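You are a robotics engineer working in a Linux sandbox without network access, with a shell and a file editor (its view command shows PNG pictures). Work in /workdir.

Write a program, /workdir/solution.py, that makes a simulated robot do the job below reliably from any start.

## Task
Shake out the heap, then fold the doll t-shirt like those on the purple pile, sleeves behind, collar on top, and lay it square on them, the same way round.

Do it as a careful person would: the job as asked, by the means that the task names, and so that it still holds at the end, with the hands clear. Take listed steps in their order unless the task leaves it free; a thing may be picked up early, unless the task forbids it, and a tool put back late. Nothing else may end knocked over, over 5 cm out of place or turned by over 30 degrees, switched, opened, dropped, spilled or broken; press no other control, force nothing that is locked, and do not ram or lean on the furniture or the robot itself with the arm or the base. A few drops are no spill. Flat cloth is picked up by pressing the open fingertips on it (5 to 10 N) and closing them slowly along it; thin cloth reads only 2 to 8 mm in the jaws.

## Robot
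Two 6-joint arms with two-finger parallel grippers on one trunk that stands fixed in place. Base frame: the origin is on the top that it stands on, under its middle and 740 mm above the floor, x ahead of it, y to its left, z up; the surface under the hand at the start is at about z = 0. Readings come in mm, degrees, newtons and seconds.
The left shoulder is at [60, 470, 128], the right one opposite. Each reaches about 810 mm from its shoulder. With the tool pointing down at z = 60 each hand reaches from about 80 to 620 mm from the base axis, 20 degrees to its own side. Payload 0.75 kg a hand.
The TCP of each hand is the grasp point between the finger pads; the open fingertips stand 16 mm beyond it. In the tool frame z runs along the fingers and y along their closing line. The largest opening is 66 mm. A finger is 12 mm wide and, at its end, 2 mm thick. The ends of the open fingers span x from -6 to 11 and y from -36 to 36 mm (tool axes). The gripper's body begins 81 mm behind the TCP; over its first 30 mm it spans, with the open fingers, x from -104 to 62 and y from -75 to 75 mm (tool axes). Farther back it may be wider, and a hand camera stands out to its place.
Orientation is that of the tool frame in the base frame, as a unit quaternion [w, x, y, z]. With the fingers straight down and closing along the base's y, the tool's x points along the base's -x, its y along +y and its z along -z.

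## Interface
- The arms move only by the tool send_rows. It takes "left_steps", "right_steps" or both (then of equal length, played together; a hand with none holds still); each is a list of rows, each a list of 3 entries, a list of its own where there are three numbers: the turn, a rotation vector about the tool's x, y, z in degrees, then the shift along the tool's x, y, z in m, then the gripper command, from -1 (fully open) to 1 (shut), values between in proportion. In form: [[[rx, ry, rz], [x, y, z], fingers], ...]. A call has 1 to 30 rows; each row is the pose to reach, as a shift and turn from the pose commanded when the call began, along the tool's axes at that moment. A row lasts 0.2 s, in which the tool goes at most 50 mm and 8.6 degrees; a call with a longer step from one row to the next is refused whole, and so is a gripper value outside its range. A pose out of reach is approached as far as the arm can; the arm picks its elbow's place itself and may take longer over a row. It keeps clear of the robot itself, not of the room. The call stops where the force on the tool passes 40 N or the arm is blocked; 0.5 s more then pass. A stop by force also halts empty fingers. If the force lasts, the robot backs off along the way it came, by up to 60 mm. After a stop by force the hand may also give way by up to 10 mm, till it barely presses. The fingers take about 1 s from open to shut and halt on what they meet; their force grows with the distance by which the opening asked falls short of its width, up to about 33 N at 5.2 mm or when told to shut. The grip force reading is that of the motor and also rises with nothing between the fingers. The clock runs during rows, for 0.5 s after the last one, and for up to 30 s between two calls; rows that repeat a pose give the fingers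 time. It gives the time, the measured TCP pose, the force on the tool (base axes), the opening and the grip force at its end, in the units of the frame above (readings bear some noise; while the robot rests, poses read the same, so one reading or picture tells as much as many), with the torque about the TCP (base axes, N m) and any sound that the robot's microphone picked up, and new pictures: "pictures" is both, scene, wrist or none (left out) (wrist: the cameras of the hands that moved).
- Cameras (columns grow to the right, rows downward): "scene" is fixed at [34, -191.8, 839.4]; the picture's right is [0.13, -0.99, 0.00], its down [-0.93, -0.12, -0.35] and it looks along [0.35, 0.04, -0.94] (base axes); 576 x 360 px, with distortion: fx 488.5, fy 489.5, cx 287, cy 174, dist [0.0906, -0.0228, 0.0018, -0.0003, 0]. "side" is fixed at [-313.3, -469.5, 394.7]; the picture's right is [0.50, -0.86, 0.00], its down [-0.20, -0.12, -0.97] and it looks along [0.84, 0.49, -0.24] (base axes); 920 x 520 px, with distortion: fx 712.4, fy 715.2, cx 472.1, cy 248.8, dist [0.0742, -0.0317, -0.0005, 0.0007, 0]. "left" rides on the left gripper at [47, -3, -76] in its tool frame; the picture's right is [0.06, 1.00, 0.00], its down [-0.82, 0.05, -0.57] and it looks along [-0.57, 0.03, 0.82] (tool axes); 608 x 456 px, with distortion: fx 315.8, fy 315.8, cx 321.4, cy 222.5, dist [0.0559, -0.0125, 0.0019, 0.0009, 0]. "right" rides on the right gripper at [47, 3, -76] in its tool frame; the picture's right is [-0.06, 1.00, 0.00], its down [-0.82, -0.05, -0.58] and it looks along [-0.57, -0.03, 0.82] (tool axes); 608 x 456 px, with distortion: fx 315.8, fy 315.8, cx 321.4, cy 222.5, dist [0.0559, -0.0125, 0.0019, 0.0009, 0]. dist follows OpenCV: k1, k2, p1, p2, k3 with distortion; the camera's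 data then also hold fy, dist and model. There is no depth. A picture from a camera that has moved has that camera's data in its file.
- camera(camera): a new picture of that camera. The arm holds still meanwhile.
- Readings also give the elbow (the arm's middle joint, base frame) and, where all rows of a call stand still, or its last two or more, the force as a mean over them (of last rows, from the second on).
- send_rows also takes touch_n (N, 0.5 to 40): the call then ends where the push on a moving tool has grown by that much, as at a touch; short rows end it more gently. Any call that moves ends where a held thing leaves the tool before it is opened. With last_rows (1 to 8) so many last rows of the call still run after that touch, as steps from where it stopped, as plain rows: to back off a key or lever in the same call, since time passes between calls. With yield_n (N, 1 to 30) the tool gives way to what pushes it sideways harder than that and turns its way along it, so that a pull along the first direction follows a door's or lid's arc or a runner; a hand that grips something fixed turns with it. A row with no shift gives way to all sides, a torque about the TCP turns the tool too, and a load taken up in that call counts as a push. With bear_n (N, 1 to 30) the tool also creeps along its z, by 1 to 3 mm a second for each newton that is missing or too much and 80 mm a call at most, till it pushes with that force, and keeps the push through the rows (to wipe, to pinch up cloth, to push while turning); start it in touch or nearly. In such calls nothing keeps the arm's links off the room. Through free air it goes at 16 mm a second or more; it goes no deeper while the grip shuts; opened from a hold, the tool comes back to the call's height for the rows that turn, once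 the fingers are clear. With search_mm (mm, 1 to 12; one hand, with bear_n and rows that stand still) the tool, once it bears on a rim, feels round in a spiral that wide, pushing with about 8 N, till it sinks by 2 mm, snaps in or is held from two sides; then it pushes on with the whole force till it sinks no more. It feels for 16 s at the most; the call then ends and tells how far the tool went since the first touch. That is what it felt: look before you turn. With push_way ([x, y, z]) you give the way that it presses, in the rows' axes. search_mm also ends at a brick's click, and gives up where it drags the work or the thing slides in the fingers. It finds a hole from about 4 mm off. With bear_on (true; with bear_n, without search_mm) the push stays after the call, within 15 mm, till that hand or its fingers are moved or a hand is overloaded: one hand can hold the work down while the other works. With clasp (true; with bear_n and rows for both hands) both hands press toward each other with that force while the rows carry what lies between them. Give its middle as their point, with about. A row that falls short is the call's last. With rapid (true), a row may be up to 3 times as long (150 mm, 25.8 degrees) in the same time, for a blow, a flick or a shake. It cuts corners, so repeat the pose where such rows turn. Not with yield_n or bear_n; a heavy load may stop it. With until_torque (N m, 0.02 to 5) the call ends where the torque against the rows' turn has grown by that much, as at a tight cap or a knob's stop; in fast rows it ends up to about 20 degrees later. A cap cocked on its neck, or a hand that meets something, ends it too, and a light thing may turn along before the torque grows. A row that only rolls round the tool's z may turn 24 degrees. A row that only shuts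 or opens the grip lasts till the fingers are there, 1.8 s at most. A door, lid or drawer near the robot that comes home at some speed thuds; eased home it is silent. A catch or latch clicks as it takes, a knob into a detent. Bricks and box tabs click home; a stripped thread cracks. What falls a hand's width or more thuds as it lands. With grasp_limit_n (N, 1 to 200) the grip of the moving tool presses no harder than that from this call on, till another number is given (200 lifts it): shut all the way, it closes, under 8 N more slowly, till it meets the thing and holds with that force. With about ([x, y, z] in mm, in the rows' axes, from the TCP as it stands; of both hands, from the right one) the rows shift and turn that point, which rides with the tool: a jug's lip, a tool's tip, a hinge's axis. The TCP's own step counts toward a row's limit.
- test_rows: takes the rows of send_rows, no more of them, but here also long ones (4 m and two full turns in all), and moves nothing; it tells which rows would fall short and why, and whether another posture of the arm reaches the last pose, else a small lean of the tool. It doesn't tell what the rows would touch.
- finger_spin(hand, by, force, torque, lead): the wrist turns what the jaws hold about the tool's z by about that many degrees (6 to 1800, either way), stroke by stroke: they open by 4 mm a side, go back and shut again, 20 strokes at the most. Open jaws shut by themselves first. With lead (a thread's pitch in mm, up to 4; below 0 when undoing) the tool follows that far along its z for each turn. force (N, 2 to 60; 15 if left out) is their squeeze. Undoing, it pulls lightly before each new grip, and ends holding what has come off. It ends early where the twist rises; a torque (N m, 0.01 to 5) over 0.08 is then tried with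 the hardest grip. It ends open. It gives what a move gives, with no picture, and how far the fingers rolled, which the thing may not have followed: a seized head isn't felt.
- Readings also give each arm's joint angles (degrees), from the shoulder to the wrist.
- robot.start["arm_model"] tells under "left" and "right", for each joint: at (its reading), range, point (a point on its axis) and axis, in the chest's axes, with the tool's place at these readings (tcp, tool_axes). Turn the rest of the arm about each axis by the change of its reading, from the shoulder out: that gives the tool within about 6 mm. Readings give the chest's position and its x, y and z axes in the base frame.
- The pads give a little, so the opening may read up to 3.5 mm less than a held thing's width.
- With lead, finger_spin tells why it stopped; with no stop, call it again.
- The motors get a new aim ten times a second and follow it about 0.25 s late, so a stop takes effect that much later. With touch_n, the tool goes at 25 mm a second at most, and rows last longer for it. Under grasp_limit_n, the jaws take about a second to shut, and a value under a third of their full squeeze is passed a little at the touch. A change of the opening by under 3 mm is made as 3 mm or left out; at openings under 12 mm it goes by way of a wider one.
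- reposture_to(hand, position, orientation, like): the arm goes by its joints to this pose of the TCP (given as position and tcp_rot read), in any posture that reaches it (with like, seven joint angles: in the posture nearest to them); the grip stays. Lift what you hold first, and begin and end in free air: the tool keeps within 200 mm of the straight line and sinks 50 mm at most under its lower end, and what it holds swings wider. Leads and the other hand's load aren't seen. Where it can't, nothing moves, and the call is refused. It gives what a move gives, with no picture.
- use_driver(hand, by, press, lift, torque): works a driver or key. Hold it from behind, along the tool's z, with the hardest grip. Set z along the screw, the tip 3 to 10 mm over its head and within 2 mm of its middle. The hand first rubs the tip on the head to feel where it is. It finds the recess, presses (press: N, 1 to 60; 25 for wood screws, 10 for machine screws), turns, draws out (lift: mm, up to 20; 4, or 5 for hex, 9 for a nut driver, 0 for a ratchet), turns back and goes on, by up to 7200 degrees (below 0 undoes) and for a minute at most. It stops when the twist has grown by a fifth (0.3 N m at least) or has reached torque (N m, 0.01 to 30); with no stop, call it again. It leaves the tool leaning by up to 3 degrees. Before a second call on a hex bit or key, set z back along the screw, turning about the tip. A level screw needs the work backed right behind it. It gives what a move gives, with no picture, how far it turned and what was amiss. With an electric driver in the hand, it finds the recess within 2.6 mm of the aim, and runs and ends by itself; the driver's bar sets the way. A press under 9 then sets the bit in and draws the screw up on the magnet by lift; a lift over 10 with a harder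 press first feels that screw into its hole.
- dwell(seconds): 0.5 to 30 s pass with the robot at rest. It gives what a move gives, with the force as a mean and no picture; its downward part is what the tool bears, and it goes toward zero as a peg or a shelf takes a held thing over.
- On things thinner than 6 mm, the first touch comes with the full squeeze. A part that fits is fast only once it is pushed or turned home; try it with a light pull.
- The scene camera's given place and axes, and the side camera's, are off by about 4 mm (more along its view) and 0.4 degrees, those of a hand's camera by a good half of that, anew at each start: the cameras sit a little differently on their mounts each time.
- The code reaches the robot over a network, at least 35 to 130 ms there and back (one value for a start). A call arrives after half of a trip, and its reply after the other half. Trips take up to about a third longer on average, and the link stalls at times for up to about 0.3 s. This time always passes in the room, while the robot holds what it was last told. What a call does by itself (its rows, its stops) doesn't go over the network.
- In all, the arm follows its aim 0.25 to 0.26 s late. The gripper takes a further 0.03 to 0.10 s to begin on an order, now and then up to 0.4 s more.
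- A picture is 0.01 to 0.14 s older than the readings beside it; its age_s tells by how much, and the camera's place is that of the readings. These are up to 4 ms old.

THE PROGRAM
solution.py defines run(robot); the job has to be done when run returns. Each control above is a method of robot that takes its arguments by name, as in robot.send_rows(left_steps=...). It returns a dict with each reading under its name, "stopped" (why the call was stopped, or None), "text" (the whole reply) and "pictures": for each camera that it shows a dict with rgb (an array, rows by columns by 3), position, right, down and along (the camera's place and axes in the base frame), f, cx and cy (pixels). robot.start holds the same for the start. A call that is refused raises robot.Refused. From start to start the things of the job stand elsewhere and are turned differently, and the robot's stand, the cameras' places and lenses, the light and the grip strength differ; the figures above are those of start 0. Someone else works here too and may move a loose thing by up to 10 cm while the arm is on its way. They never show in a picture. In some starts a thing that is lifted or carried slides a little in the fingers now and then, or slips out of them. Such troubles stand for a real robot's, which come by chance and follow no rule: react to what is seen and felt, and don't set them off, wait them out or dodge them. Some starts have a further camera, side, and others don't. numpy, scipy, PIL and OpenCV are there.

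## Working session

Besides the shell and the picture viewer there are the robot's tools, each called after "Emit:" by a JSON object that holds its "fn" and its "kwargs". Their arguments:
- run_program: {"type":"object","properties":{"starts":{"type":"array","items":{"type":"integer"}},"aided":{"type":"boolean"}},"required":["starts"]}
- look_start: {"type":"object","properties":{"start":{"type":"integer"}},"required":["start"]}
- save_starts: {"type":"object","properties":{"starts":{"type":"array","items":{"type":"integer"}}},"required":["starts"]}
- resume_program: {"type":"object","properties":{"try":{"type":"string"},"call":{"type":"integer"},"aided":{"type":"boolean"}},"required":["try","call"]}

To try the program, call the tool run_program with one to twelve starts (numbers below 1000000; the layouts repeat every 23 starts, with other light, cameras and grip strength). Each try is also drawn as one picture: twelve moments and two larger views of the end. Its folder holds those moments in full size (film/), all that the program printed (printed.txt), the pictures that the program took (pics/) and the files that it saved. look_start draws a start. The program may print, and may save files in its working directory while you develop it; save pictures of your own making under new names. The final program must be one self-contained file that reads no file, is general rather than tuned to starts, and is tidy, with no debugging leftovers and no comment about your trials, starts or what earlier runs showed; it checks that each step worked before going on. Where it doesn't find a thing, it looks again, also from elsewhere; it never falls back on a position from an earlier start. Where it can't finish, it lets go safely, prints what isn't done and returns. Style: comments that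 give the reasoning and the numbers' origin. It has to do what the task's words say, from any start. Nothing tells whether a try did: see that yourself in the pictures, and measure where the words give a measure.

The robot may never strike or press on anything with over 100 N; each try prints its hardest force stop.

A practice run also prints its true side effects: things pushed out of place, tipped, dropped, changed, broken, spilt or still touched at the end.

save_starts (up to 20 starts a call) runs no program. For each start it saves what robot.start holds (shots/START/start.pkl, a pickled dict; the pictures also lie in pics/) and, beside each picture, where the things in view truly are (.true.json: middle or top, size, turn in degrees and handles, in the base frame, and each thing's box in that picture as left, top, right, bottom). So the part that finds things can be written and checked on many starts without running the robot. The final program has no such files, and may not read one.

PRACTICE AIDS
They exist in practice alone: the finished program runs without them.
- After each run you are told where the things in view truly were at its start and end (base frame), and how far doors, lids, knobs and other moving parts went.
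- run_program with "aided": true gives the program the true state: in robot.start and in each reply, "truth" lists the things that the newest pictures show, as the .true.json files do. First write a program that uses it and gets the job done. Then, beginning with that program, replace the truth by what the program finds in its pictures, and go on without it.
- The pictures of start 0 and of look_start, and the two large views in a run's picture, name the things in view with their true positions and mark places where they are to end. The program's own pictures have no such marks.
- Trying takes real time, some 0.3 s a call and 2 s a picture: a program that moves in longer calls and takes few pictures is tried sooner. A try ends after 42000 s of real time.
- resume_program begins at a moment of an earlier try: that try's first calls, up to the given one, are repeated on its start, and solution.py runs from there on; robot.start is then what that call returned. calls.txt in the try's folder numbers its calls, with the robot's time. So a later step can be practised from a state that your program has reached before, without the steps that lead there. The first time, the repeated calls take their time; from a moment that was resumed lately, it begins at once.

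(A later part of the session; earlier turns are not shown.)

View /workdir/view/a.png

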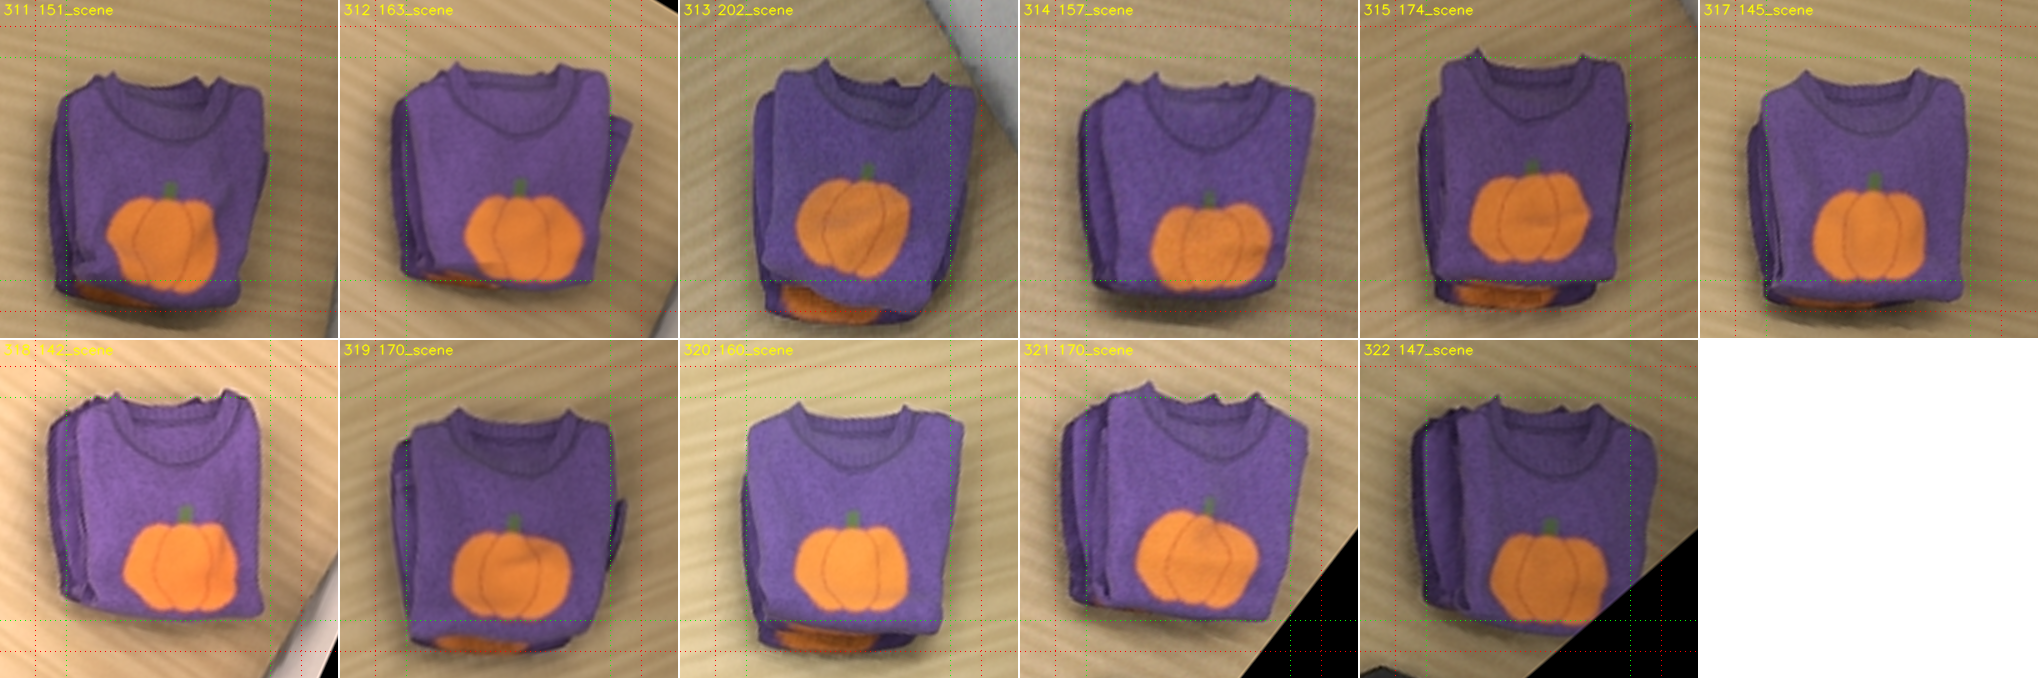

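```bash
cd /workdir; ls runs/060_start316 runs/060_start316/pics | head -150; cat runs/060_start316/printed.txt
```

```text
runs/060_start316:
calls.txt
film
film.png
pics
printed.txt
solution.py

runs/060_start316/pics:
000_left.json
000_left.png
000_right.json
000_right.png
000_scene.json
000_scene.png
000_side.json
000_side.png
002_scene.json
002_scene.png
004_scene.json
004_scene.png
006_left.json
006_left.png
007_right.json
007_right.png
025_scene.json
025_scene.png
030_scene.json
030_scene.png
032_left.json
032_left.png
033_right.json
033_right.png
047_scene.json
047_scene.png
049_left.json
049_left.png
050_right.json
050_right.png
064_scene.json
064_scene.png
069_scene.json
069_scene.png
073_scene.json
073_scene.png
077_scene.json
077_scene.png
081_scene.json
081_scene.png
085_scene.json
085_scene.png
089_scene.json
089_scene.png
093_scene.json
093_scene.png
099_scene.json
099_scene.png
103_scene.json
103_scene.png
107_scene.json
107_scene.png
Not done: the shirt is not folded, as the two hands cannot both reach the shirt
```

```bash
cd /workdir; sed -n 1,460p dev/main.py
```

```text
"""Shake out a doll t-shirt, fold it like those on the pile and lay it square on them.

The heap is lifted by its sleeves, shaken, laid face up and smoothed. Both sides are tucked under, which leaves a strip
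with the sleeves behind. The strip is then lifted at its waist and drawn over the pile, which halves it, collar on top.
Folds in this cloth spring open unless two hands lead them, and the left hand cannot reach the pile's place, so the
pile is pushed to the strip for that step and pushed back afterwards.

Lengths are in mm and angles in degrees, in the base frame, unless a comment says otherwise.
"""
from collections import namedtuple
from contextlib import suppress

import cv2
import numpy as np
from scipy.spatial.transform import Rotation as Rot

#DEBUG


class Halt(Exception):
    """A step did not work."""


# ---------------------------------------------------------------- geometry
UP = np.array([0.0, 0.0, 1.0])
NIL = np.zeros(2)


def unit(deg):
    return np.array([np.cos(np.radians(deg)), np.sin(np.radians(deg))])


def heading(v):
    return float(np.degrees(np.arctan2(v[1], v[0])))


def wrap(deg):
    return (deg + 180.0) % 360.0 - 180.0


def at(xy, z):
    return np.array([xy[0], xy[1], float(z)])


def leaning(lean):
    """The rotation that tilts what points straight down by so many degrees toward x and y."""
    return cv2.Rodrigues(np.radians([lean[1], -lean[0], 0.0]))[0]


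class Frame:
    """A place on the table. For a shirt, ahead is the way from hem to collar; its coordinates are (ahead, left)."""

    def __init__(self, origin, angle):
        self.origin, self.angle = np.array(origin, float), wrap(angle)
        self.ahead, self.left = unit(angle), unit(angle + 90.0)

    def place(self, points):
        return self.origin + np.asarray(points, float) @ np.array([self.ahead, self.left])

    def local(self, points):
        return (np.asarray(points, float) - self.origin) @ np.array([self.ahead, self.left]).T

    def moved(self, ahead, left=0.0):
        return Frame(self.place([ahead, left]), self.angle)

    def toward(self, other, part):
        shift, turn = other.origin - self.origin, wrap(other.angle - self.angle)
        return Frame(self.origin + part * shift, self.angle + part * turn)

    def miss(self, other):
        """How far the other frame is off: ahead, to the left and in angle."""
        return np.append(self.local(other.origin), wrap(other.angle - self.angle))


class Pose(namedtuple('Pose', 'tip yaw lean width')):
    """A hand's pose: the point between the fingertips, the way that its camera faces (across the closing line), the
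    tilt from straight down as a vector toward where the fingers point, and the opening."""

    @property
    def axes(self):
        c, s = unit(self.yaw)
        return leaning(self.lean) @ np.array([[-c, -s, 0.0], [-s, c, 0.0], [0.0, 0.0, -1.0]])

    def but(self, **changes):
        return self._replace(**changes)

    def shifted(self, xy, z=0.0):
        return self.but(tip=self.tip + at(xy, z))

    def raised(self, z):
        return self.shifted(NIL, z)

    def toward(self, other, part):
        return Pose(*(a + part * (b - a) for a, b in zip(self[:3], other[:3])), other.width)


# ---------------------------------------------------------------- the arms and their room
HANDS = ('left', 'right')
# As specified: the fingertips beyond the TCP, the largest opening, the most rows of a call, and the shoulders.
TIP, WIDEST, MOST_ROWS = 16.0, 66.0, 30
PRESS = 7.0  # N on cloth that is to be pinched, amid the 5 to 10 that the task gives
SHOULDER = {'left': np.array([60.0, 470.0, 128.0]), 'right': np.array([60.0, -470.0, 128.0])}
UPPER_ARM, FOREARM, HAND = 306.0, 300.0, 216.0  # link lengths of the arm model; HAND is wrist to fingertips
# Balls (centre in tool axes from the fingertips, radius) that cover fingers, rail, camera, motor and wrist.
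HAND_BALLS = np.array([[0, 0, -20, 18], [0, 20, -60, 25], [0, -20, -60, 25], [0, 48, -108, 30], [0, -48, -108, 30],
                       [0, 0, -115, 42], [52, 0, -92, 18], [-95, 0, -135, 38], [0, 0, -170, 42], [0, 0, -216, 48]])
# The workplace's fixtures: its two walls, the foot of the mast at the origin, the right arm's base plate, and the near
# corner of the leaflet, which stands before the back wall at 61 degrees.
BACK_WALL, SIDE_WALL, MAST_FOOT, BASE_PLATE, LEAFLET = 690.0, -630.0, 55.0, 118.0, (490.0, 122.0)


def radial(hand, xy):
    """The heading from the hand's shoulder to a place."""
    return heading(np.asarray(xy[:2]) - SHOULDER[hand][:2])


def elbow_of(hand, wrist):
    """The elbow stands over the line from shoulder to wrist."""
    d = wrist - SHOULDER[hand]
    r, span = np.hypot(d[0], d[1]), np.linalg.norm(d)
    cosine = (span ** 2 + UPPER_ARM ** 2 - FOREARM ** 2) / (2 * span * UPPER_ARM)
    rise = np.arctan2(d[2], r) + np.arccos(np.clip(cosine, -1, 1))
    return SHOULDER[hand] + UPPER_ARM * at(d[:2] / r * np.cos(rise), np.sin(rise))


def wrist_angles(hand, pose):
    """The wrist's bend, the tool's roll, and how far the tool dips under the forearm's line."""
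    _, closing, along = pose.axes.T
    wrist = pose.tip - HAND * along
    forearm = (wrist - elbow_of(hand, wrist)) / FOREARM
    dip = along @ np.cross(at(unit(radial(hand, wrist) + 90.0), 0.0), forearm)
    hinge = np.cross(forearm, along)
    roll = np.arctan2(np.cross(hinge, closing) @ along, hinge @ closing)
    return np.degrees([np.arccos(np.clip(along @ forearm, -1, 1)), roll, np.arcsin(np.clip(dip, -1, 1))])


def strain(hand, pose):
    """0 where the arm takes the pose with ease, else roughly how many mm it is beyond that."""
    axes = pose.axes
    wrist = pose.tip - HAND * axes[:, 2]
    elbow = elbow_of(hand, wrist)
    bend, _, dip = wrist_angles(hand, pose)
    lowest = (pose.tip[2] + HAND_BALLS[3:, :3] @ axes[2] - HAND_BALLS[3:, 3]).min()
    excess = (np.linalg.norm(wrist - SHOULDER[hand]) - 585.0,  # 20 short of the stretched arm
              150.0 - np.linalg.norm((wrist - SHOULDER[hand])[:2]),  # nearer, the hand meets its own arm
              4.0 * (bend - 120.0),  # the wrist's stop
              4.0 * (15.0 - dip),  # near a straight wrist the forearm spins round
              -512.0 - elbow[1],  # the elbow stays off the side wall
              240.0 - elbow[2],  # and over the things on the table
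              22.0 - lowest)  # the hand's body stays over the cloth
    return sum(max(0.0, e) for e in excess)


def eased(hand, pose):
    """The pose, leant toward or away from the shoulder just enough to be in easy reach."""
    least = strain(hand, pose)
    best, outward = pose, unit(radial(hand, pose.tip))
    for extra in sorted(np.arange(-50.0, 76.0, 1.5), key=abs):
        if least == 0:
            break
        option = pose.but(lean=pose.lean + extra * outward)
        excess = strain(hand, option)
        if excess < least:
            least, best = excess, option
    return best


def balls(hand, pose):
    """Centres and radii of the balls that cover hand and forearm."""
    centres = pose.tip + HAND_BALLS[:, :3] @ pose.axes.T
    forearm = np.linspace(centres[-1], elbow_of(hand, centres[-1]), 5)[1:]
    return np.vstack([centres, forearm]), np.append(HAND_BALLS[:, 3], [38.0] * 4)


def clearance(left, right):
    """The gap between the two arms in these poses."""
    (a, ra), (b, rb) = balls('left', left), balls('right', right)
    return (np.linalg.norm(a[:, None] - b, axis=-1) - ra[:, None] - rb).min()


def room(hand, pose):
    """The gap from hand and forearm to the fixtures. The mast leans backward above its foot."""
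    centres, radii = balls(hand, pose)
    x, y, z = centres.T
    mast = np.hypot(x + 0.25 * np.maximum(z - 100.0, 0.0), y) - MAST_FOOT
    leaflet = np.maximum(0.87 * (LEAFLET[0] - x) + 0.49 * z, LEAFLET[1] - y)
    return (np.min([mast, leaflet, y - SIDE_WALL, BACK_WALL - x], axis=0) - radii).min()


def rows_between(a, b, step, turn):
    """How many rows of at most this step and turn lead from one pose to the other."""
    ra, rb = a.axes, b.axes
    shift = np.linalg.norm(b.tip - a.tip - TIP * (rb[:, 2] - ra[:, 2]))
    return max(1, int(np.ceil(max(shift / step, np.degrees(Rot.from_matrix(ra.T @ rb).magnitude()) / turn))))


class Arms:
    """Moves the hands through poses. Rows count from the commanded pose, so that pose is tracked here."""

    def __init__(self, robot):
        self.robot = robot
        self.reading = dict(robot.start)
        self.pose = {hand: self.measured(hand) for hand in HANDS}
        self.offset = {hand: NIL for hand in HANDS}  # from a place on the map to where the hand finds it

    def width(self, hand):
        return self.reading[hand + '_grip_width']

    def measured(self, hand):
        w, x, y, z = self.reading[hand + '_tcp_rot']
        axes = Rot.from_quat([x, y, z, w]).as_matrix()
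        tip = np.array(self.reading[hand + '_position']) + TIP * axes[:, 2]
        lean = np.degrees(np.arccos(np.clip(-axes[2, 2], -1, 1))) * unit(heading(axes[:, 2]))
        yaw = heading(leaning(lean).T @ axes[:, 1]) - 90.0
        return Pose(tip, radial(hand, tip) + wrap(yaw - radial(hand, tip)), lean, self.width(hand))

    def picture(self, camera):
        reply = self.robot.camera(camera=camera)
        self.reading.update(reply)
        return reply['pictures'][camera]

    def steps(self, hand, poses):
        """The poses as rows of send_rows."""
        base = self.pose[hand].axes
        origin = self.pose[hand].tip - TIP * base[:, 2]
        return [[np.degrees(Rot.from_matrix(base.T @ pose.axes).as_rotvec()).tolist(),
                 (base.T @ (pose.tip - TIP * pose.axes[:, 2] - origin) / 1000.0).tolist(),
                 float(np.clip(1.0 - 2.0 * pose.width / WIDEST, -1, 1))] for pose in poses]

    def play(self, rows, **options):
        """Send one pose a row for each hand; False where the robot stopped early."""
        audit(self, rows)
        for first in range(0, len(next(iter(rows.values()))), MOST_ROWS):
            batch = {hand: poses[first:first + MOST_ROWS] for hand, poses in rows.items()}
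            steps = {hand + '_steps': self.steps(hand, poses) for hand, poses in batch.items()}
            try:
                reply = self.robot.send_rows(**steps, **options)
            except self.robot.Refused as why:  # the hands may have moved all the same, so they are read anew
                reply = dict(self.robot.dwell(seconds=0.5), stopped=f'refused, {why}')
            self.reading.update(reply)
            note(reply)
            cut_short = reply['stopped'] or 'out of reach' in reply['text']
            for hand, poses in batch.items():
                began, self.pose[hand] = self.pose[hand], poses[-1]
                if cut_short:
                    self.pose[hand] = self.measured(hand).but(width=poses[0].width)
                elif 'bear_n' in options:  # the command has crept on till the soft arm yields by about 7 mm
                    way = began.axes @ options['push_way']
                    self.pose[hand] = poses[-1].but(tip=poses[-1].tip - way * (self.lag(hand)[2] + 7.0) / way[2])
            if cut_short:
                return False
        return True

    def attempt(self, ways, step=45.0, rest=0, **options):
        """Go through each hand's poses, leg by leg together, then rest for so many rows; False where stopped early.

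        A row may turn by 8.6 degrees. Legs are cut a little finer than that and the step, as easing lengthens them.
        """
        rows = {hand: [self.pose[hand]] for hand in ways}
        for leg in range(max(len(way) for way in ways.values())):
            start = {hand: rows[hand][-1] for hand in ways}
            goal = {hand: eased(hand, way[min(leg, len(way) - 1)]) for hand, way in ways.items()}
            count = max(max(rows_between(start[hand], goal[hand], 0.95 * step, 7.5),
                            int(abs(goal[hand].yaw - start[hand].yaw) / 7.5)) for hand in ways)
            for part in np.arange(1, count + 1) / count:
                last = {hand: rows[hand][-1] for hand in ways}
                aim = {hand: eased(hand, start[hand].toward(goal[hand], part)) for hand in ways}
                pieces = max(rows_between(last[hand], aim[hand], step, 8.4) for hand in ways)
                for hand in ways:
                    rows[hand] += [last[hand].toward(aim[hand], (k + 1) / pieces) for k in range(pieces)]
        return self.play({hand: poses[1:] + poses[-1:] * rest for hand, poses in rows.items()}, **options)

    def move(self, ways, **options):
        if not self.attempt(ways, **options):
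            raise Halt('a move was stopped: ' + str(self.reading['stopped'] or 'out of reach'))

    def lag(self, hand):
        """From where the fingertips are to where they are told to be."""
        return self.pose[hand].tip - self.measured(hand).tip

    def allowing(self, ways):
        """These ways with the present lag added: the soft joints sag and trail, at full reach by 30 mm."""
        return {hand: [pose.but(tip=pose.tip + np.clip(self.lag(hand), -40, 40)) for pose in way]
                for hand, way in ways.items()}

    def press(self, rows, force):
        """Play rows while the fingertips bear down on what is under them."""
        down = np.mean([self.pose[hand].axes.T @ -UP for hand in rows], axis=0)
        return self.play(rows, bear_n=force, push_way=(down / np.linalg.norm(down)).tolist())

    def pinch(self, hands):
        """Gather the cloth under the pressing fingertips by closing them slowly.

        The rows shift by 4 mm in all, as rows that stand still would each wait for the fingers. The last 12 mm or so
        close in one go, as smaller openings are reached by way of a wider one.
        """
        def closing(pose):
            return [pose.shifted((4.0 * part - 2.0) * unit(pose.yaw + 90.0)).but(width=(1 - part) * pose.width)
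                    for part in [0.0, 0.14, 0.28, 0.42, 0.56, 0.68] + [1.0] * 4]

        if not self.press({hand: closing(self.pose[hand]) for hand in hands}, PRESS):
            # Cloth that gives way in the jaws can pass for a lost load, which stops them half shut.
            self.press({hand: [self.pose[hand].but(width=0.0)] * 5 for hand in hands}, PRESS)


def bend_elbow(arms, hand):
    """A stretched arm's elbow, which is straight at a reading of 11 degrees, may be just past that; a move inward
    would then run it onto its stop. Tilting the hand inward about the wrist bends it the right way first."""
    for _ in range(3):
        if arms.reading[hand + '_joint angles'][3] > 20.0:
            return
        pose, inward = arms.pose[hand], -unit(radial(hand, arms.pose[hand].tip))
        tilted = pose.but(lean=pose.lean + 4.0 * inward).shifted(1.2 * inward)
        arms.play({hand: [tilted.but(tip=tilted.tip + HAND * (tilted.axes - pose.axes)[:, 2])] * 2})
        log('BENT', arms.reading[hand + '_joint angles'])


# Out of the scene camera's sight of the working area; ALOFT also bares the right side, where the pile lies.
PARK = {'left': Pose(np.array([300.0, 390.0, 190.0]), -20.0, NIL, 44.0),
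        'right': Pose(np.array([380.0, -480.0, 190.0]), 0.0, NIL, 44.0)}
ALOFT = Pose(np.array([450.0, -505.0, 360.0]), 0.0, np.array([45.0, 0.0]), WIDEST)


def park(arms, aloft=False):
    """Rise over the full pile, which is 75 high, then draw aside, the left hand round the leaflet."""
    ways = {hand: [pose.but(tip=at(pose.tip, max(pose.tip[2], 95.0)))] for hand, pose in arms.pose.items()}
    if arms.pose['left'].tip[0] > LEAFLET[0] - 40.0:
        ways['left'].append(ways['left'][0].but(tip=at(np.array(LEAFLET) - 60.0, 140.0)))
    goals = dict(PARK, right=ALOFT) if aloft else PARK
    arms.move({hand: way + [goals[hand]] for hand, way in ways.items()}, step=48)


# ---------------------------------------------------------------- seeing: pictures become maps of the table
CELL = 2.0  # about one pixel of the scene camera
ORIGIN = np.array([0.0, -660.0])
GRID = np.stack(np.meshgrid(np.arange(370) * CELL, np.arange(500) * CELL, indexing='ij'), -1) + ORIGIN
NOTHING = np.zeros(GRID.shape[:2], bool)


def project(picture, points):
    """The column and row at which the picture shows these points."""
    d = points - picture['position']
    depth = d @ picture['along']
    x, y = d @ picture['right'] / np.maximum(depth, 1), d @ picture['down'] / np.maximum(depth, 1)
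    k1, k2, p1, p2, k3 = picture.get('dist', np.zeros(5))
    r2 = np.minimum(x * x + y * y, 2.5)  # farther out the lens's polynomial would fold back into the picture
    gain = 1 + r2 * (k1 + r2 * (k2 + r2 * k3))
    u = picture['cx'] + picture['f'] * (x * gain + 2 * p1 * x * y + p2 * (r2 + 2 * x * x))
    v = picture['cy'] + picture.get('fy', picture['f']) * (y * gain + p1 * (r2 + 2 * y * y) + 2 * p2 * x * y)
    return np.where(depth > 1, u, -1).astype(np.float32), v.astype(np.float32)


class View:
    """What a picture shows of a level plane at this height. Cells that are neither cloth nor wood are unknown."""
    LAYERS = ('purple', 'orange', 'cloth', 'wood')

    def __init__(self, picture, height, offset=NIL, hidden=NOTHING):
        self.camera, self.height = np.array(picture['position']), height
        u, v = project(picture, np.dstack([GRID + offset, np.full(GRID.shape[:2], height)]))
        rgb = cv2.GaussianBlur(picture['rgb'].astype(np.float32), (0, 0), 0.6)
        self.inside = (u >= 0) & (v >= 0) & (u <= rgb.shape[1] - 1) & (v <= rgb.shape[0] - 1)
        # Ratios of colours do not change with shade. log(blue / green) is about 0.5 on the cloth, 0 on the robot,
        # -0.3 on the wood and below -0.5 on the print; log(red / blue) is 0.5 on the wood and over 0.9 on the print.
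        tone = np.log(cv2.remap(rgb, u, v, cv2.INTER_LINEAR) + 4.0)
        blue, red, shown = tone[..., 2] - tone[..., 1], tone[..., 0] - tone[..., 1], self.inside & ~hidden
        self.purple = shown & (blue > 0.14) & (red > 0.08)
        self.orange = shown & (blue < -0.42) & (red - blue > 0.84)
        self.cloth = self.purple | self.orange | (shown & (red > 0.36))
        self.wood = shown & ~self.cloth & (blue < -0.12) & (tone[..., 1] > np.log(64.0))

    @property
    def known(self):
        return self.cloth | self.wood

    def fill(self, other):
        """Take from the other view what lies outside this one."""
        for layer in self.LAYERS + ('inside',):
            setattr(self, layer, np.where(self.inside, getattr(self, layer), getattr(other, layer)))


def sample(field, points):
    index = np.clip(np.round((points - ORIGIN) / CELL).astype(int), 0, np.array(field.shape) - 1)
    return field[index[..., 0], index[..., 1]]


def depth_map(mask, known=True):
    """Distance to the mask's edge, positive inside. Borders with unknown cells do not count as its edge."""
    inside, outside = (cv2.distanceTransform(cells.astype(np.uint8), cv2.DIST_L2, 5)
                       for cells in (mask | np.logical_not(known), ~mask))
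    return CELL * np.clip(np.where(mask, inside, -outside), -100, 100)


def blobs(mask, least):
    """The mask's connected parts of at least this area, largest first, without specks and holes."""
    speck = cv2.getStructuringElement(cv2.MORPH_ELLIPSE, (5, 5))
    mask = cv2.morphologyEx(mask.astype(np.uint8), cv2.MORPH_OPEN, speck)
    contours = cv2.findContours(mask, cv2.RETR_EXTERNAL, cv2.CHAIN_APPROX_NONE)[0]
    return [cv2.drawContours(np.zeros_like(mask), [contour], -1, 1, -1) > 0
            for contour in sorted(contours, key=cv2.contourArea, reverse=True)
            if cv2.contourArea(contour) * CELL ** 2 >= least]


def cleaned(mask, least):
    """The mask without holes and without parts under this area."""
    return np.any([NOTHING] + blobs(mask, least), axis=0)


def purple_things(view):
    """Patches of cloth, largely purple, of at least an eighth of a folded shirt's area."""
    return [blob for blob in blobs(view.cloth, 3000.0) if (view.purple & blob).sum() > 0.4 * blob.sum()]


def prints(mask):
    """Patches of at least a quarter of the area of a shirt's print."""
    return blobs(mask, 1200.0)


def outline(mask):
    contour = max(cv2.findContours(mask.astype(np.uint8), cv2.RETR_EXTERNAL, cv2.CHAIN_APPROX_NONE)[0], key=len)
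    return contour[:, 0, ::-1] * CELL + ORIGIN


def offset_between(view, other, xy, radius, reach):
    """The shift from where one view has the purple round xy to where the other has it, and how well they then agree.

    Arms and cameras are each off by some mm. A hand's camera shares its hand's error, so it is the one to aim by.
    """
    cells = int(reach / CELL)
    near = np.linalg.norm(GRID - xy[:2], axis=-1) < radius
    seen = (2 * other.purple.astype(np.float32) - 1) * other.known * near
    i, j = np.nonzero(seen)
    if not len(i):
        return NIL, 0.0
    expected = np.clip(depth_map(view.purple, view.known) / 4.0, -1, 1) * view.known
    expected = np.pad(expected, cells).astype(np.float32)
    window = np.s_[i.min():i.max() + 1 + 2 * cells, j.min():j.max() + 1 + 2 * cells]
    seen = seen[i.min():i.max() + 1, j.min():j.max() + 1]
    overlap = cv2.matchTemplate(np.abs(expected[window]), np.abs(seen), cv2.TM_CCORR)
    score = cv2.matchTemplate(expected[window], seen, cv2.TM_CCORR) / np.maximum(overlap, 0.3 * len(i))
    shifts = -CELL * np.stack(np.meshgrid(*[np.arange(-cells, cells + 1)] * 2, indexing='ij'), -1)
    # Along a straight edge all shifts fit alike; the small price on length then picks the shortest.
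    best = np.unravel_index(np.argmax(score - 0.09 * (shifts ** 2).sum(-1) / reach ** 2), score.shape)
    return shifts[best], float(score[best])


def overlook(arms, hand, spot):
    """A picture of the spot by the hand's camera, from 210 up and 24 degrees off the tool's axis, over the fingers."""
    out, distance = radial(hand, spot), np.linalg.norm(spot - SHOULDER[hand][:2])
    stand = np.clip(distance - 100.0, 260.0, 560.0)
    lean = np.degrees(np.arctan2(distance - stand, 210.0)) - 24.0
    tip = at(SHOULDER[hand][:2] + stand * unit(out), 210.0)
    arms.move({hand: [Pose(tip, out, lean * unit(out), WIDEST)]}, step=48)
    return arms.picture(hand)


def fill_in(arms, view, spots, hidden):
    """Let the nearer hand look wherever the view misses one of the spots, or nearly so.

    It aims half way back to the view's border, so that the two views share a band by which they are joined.
    """
```

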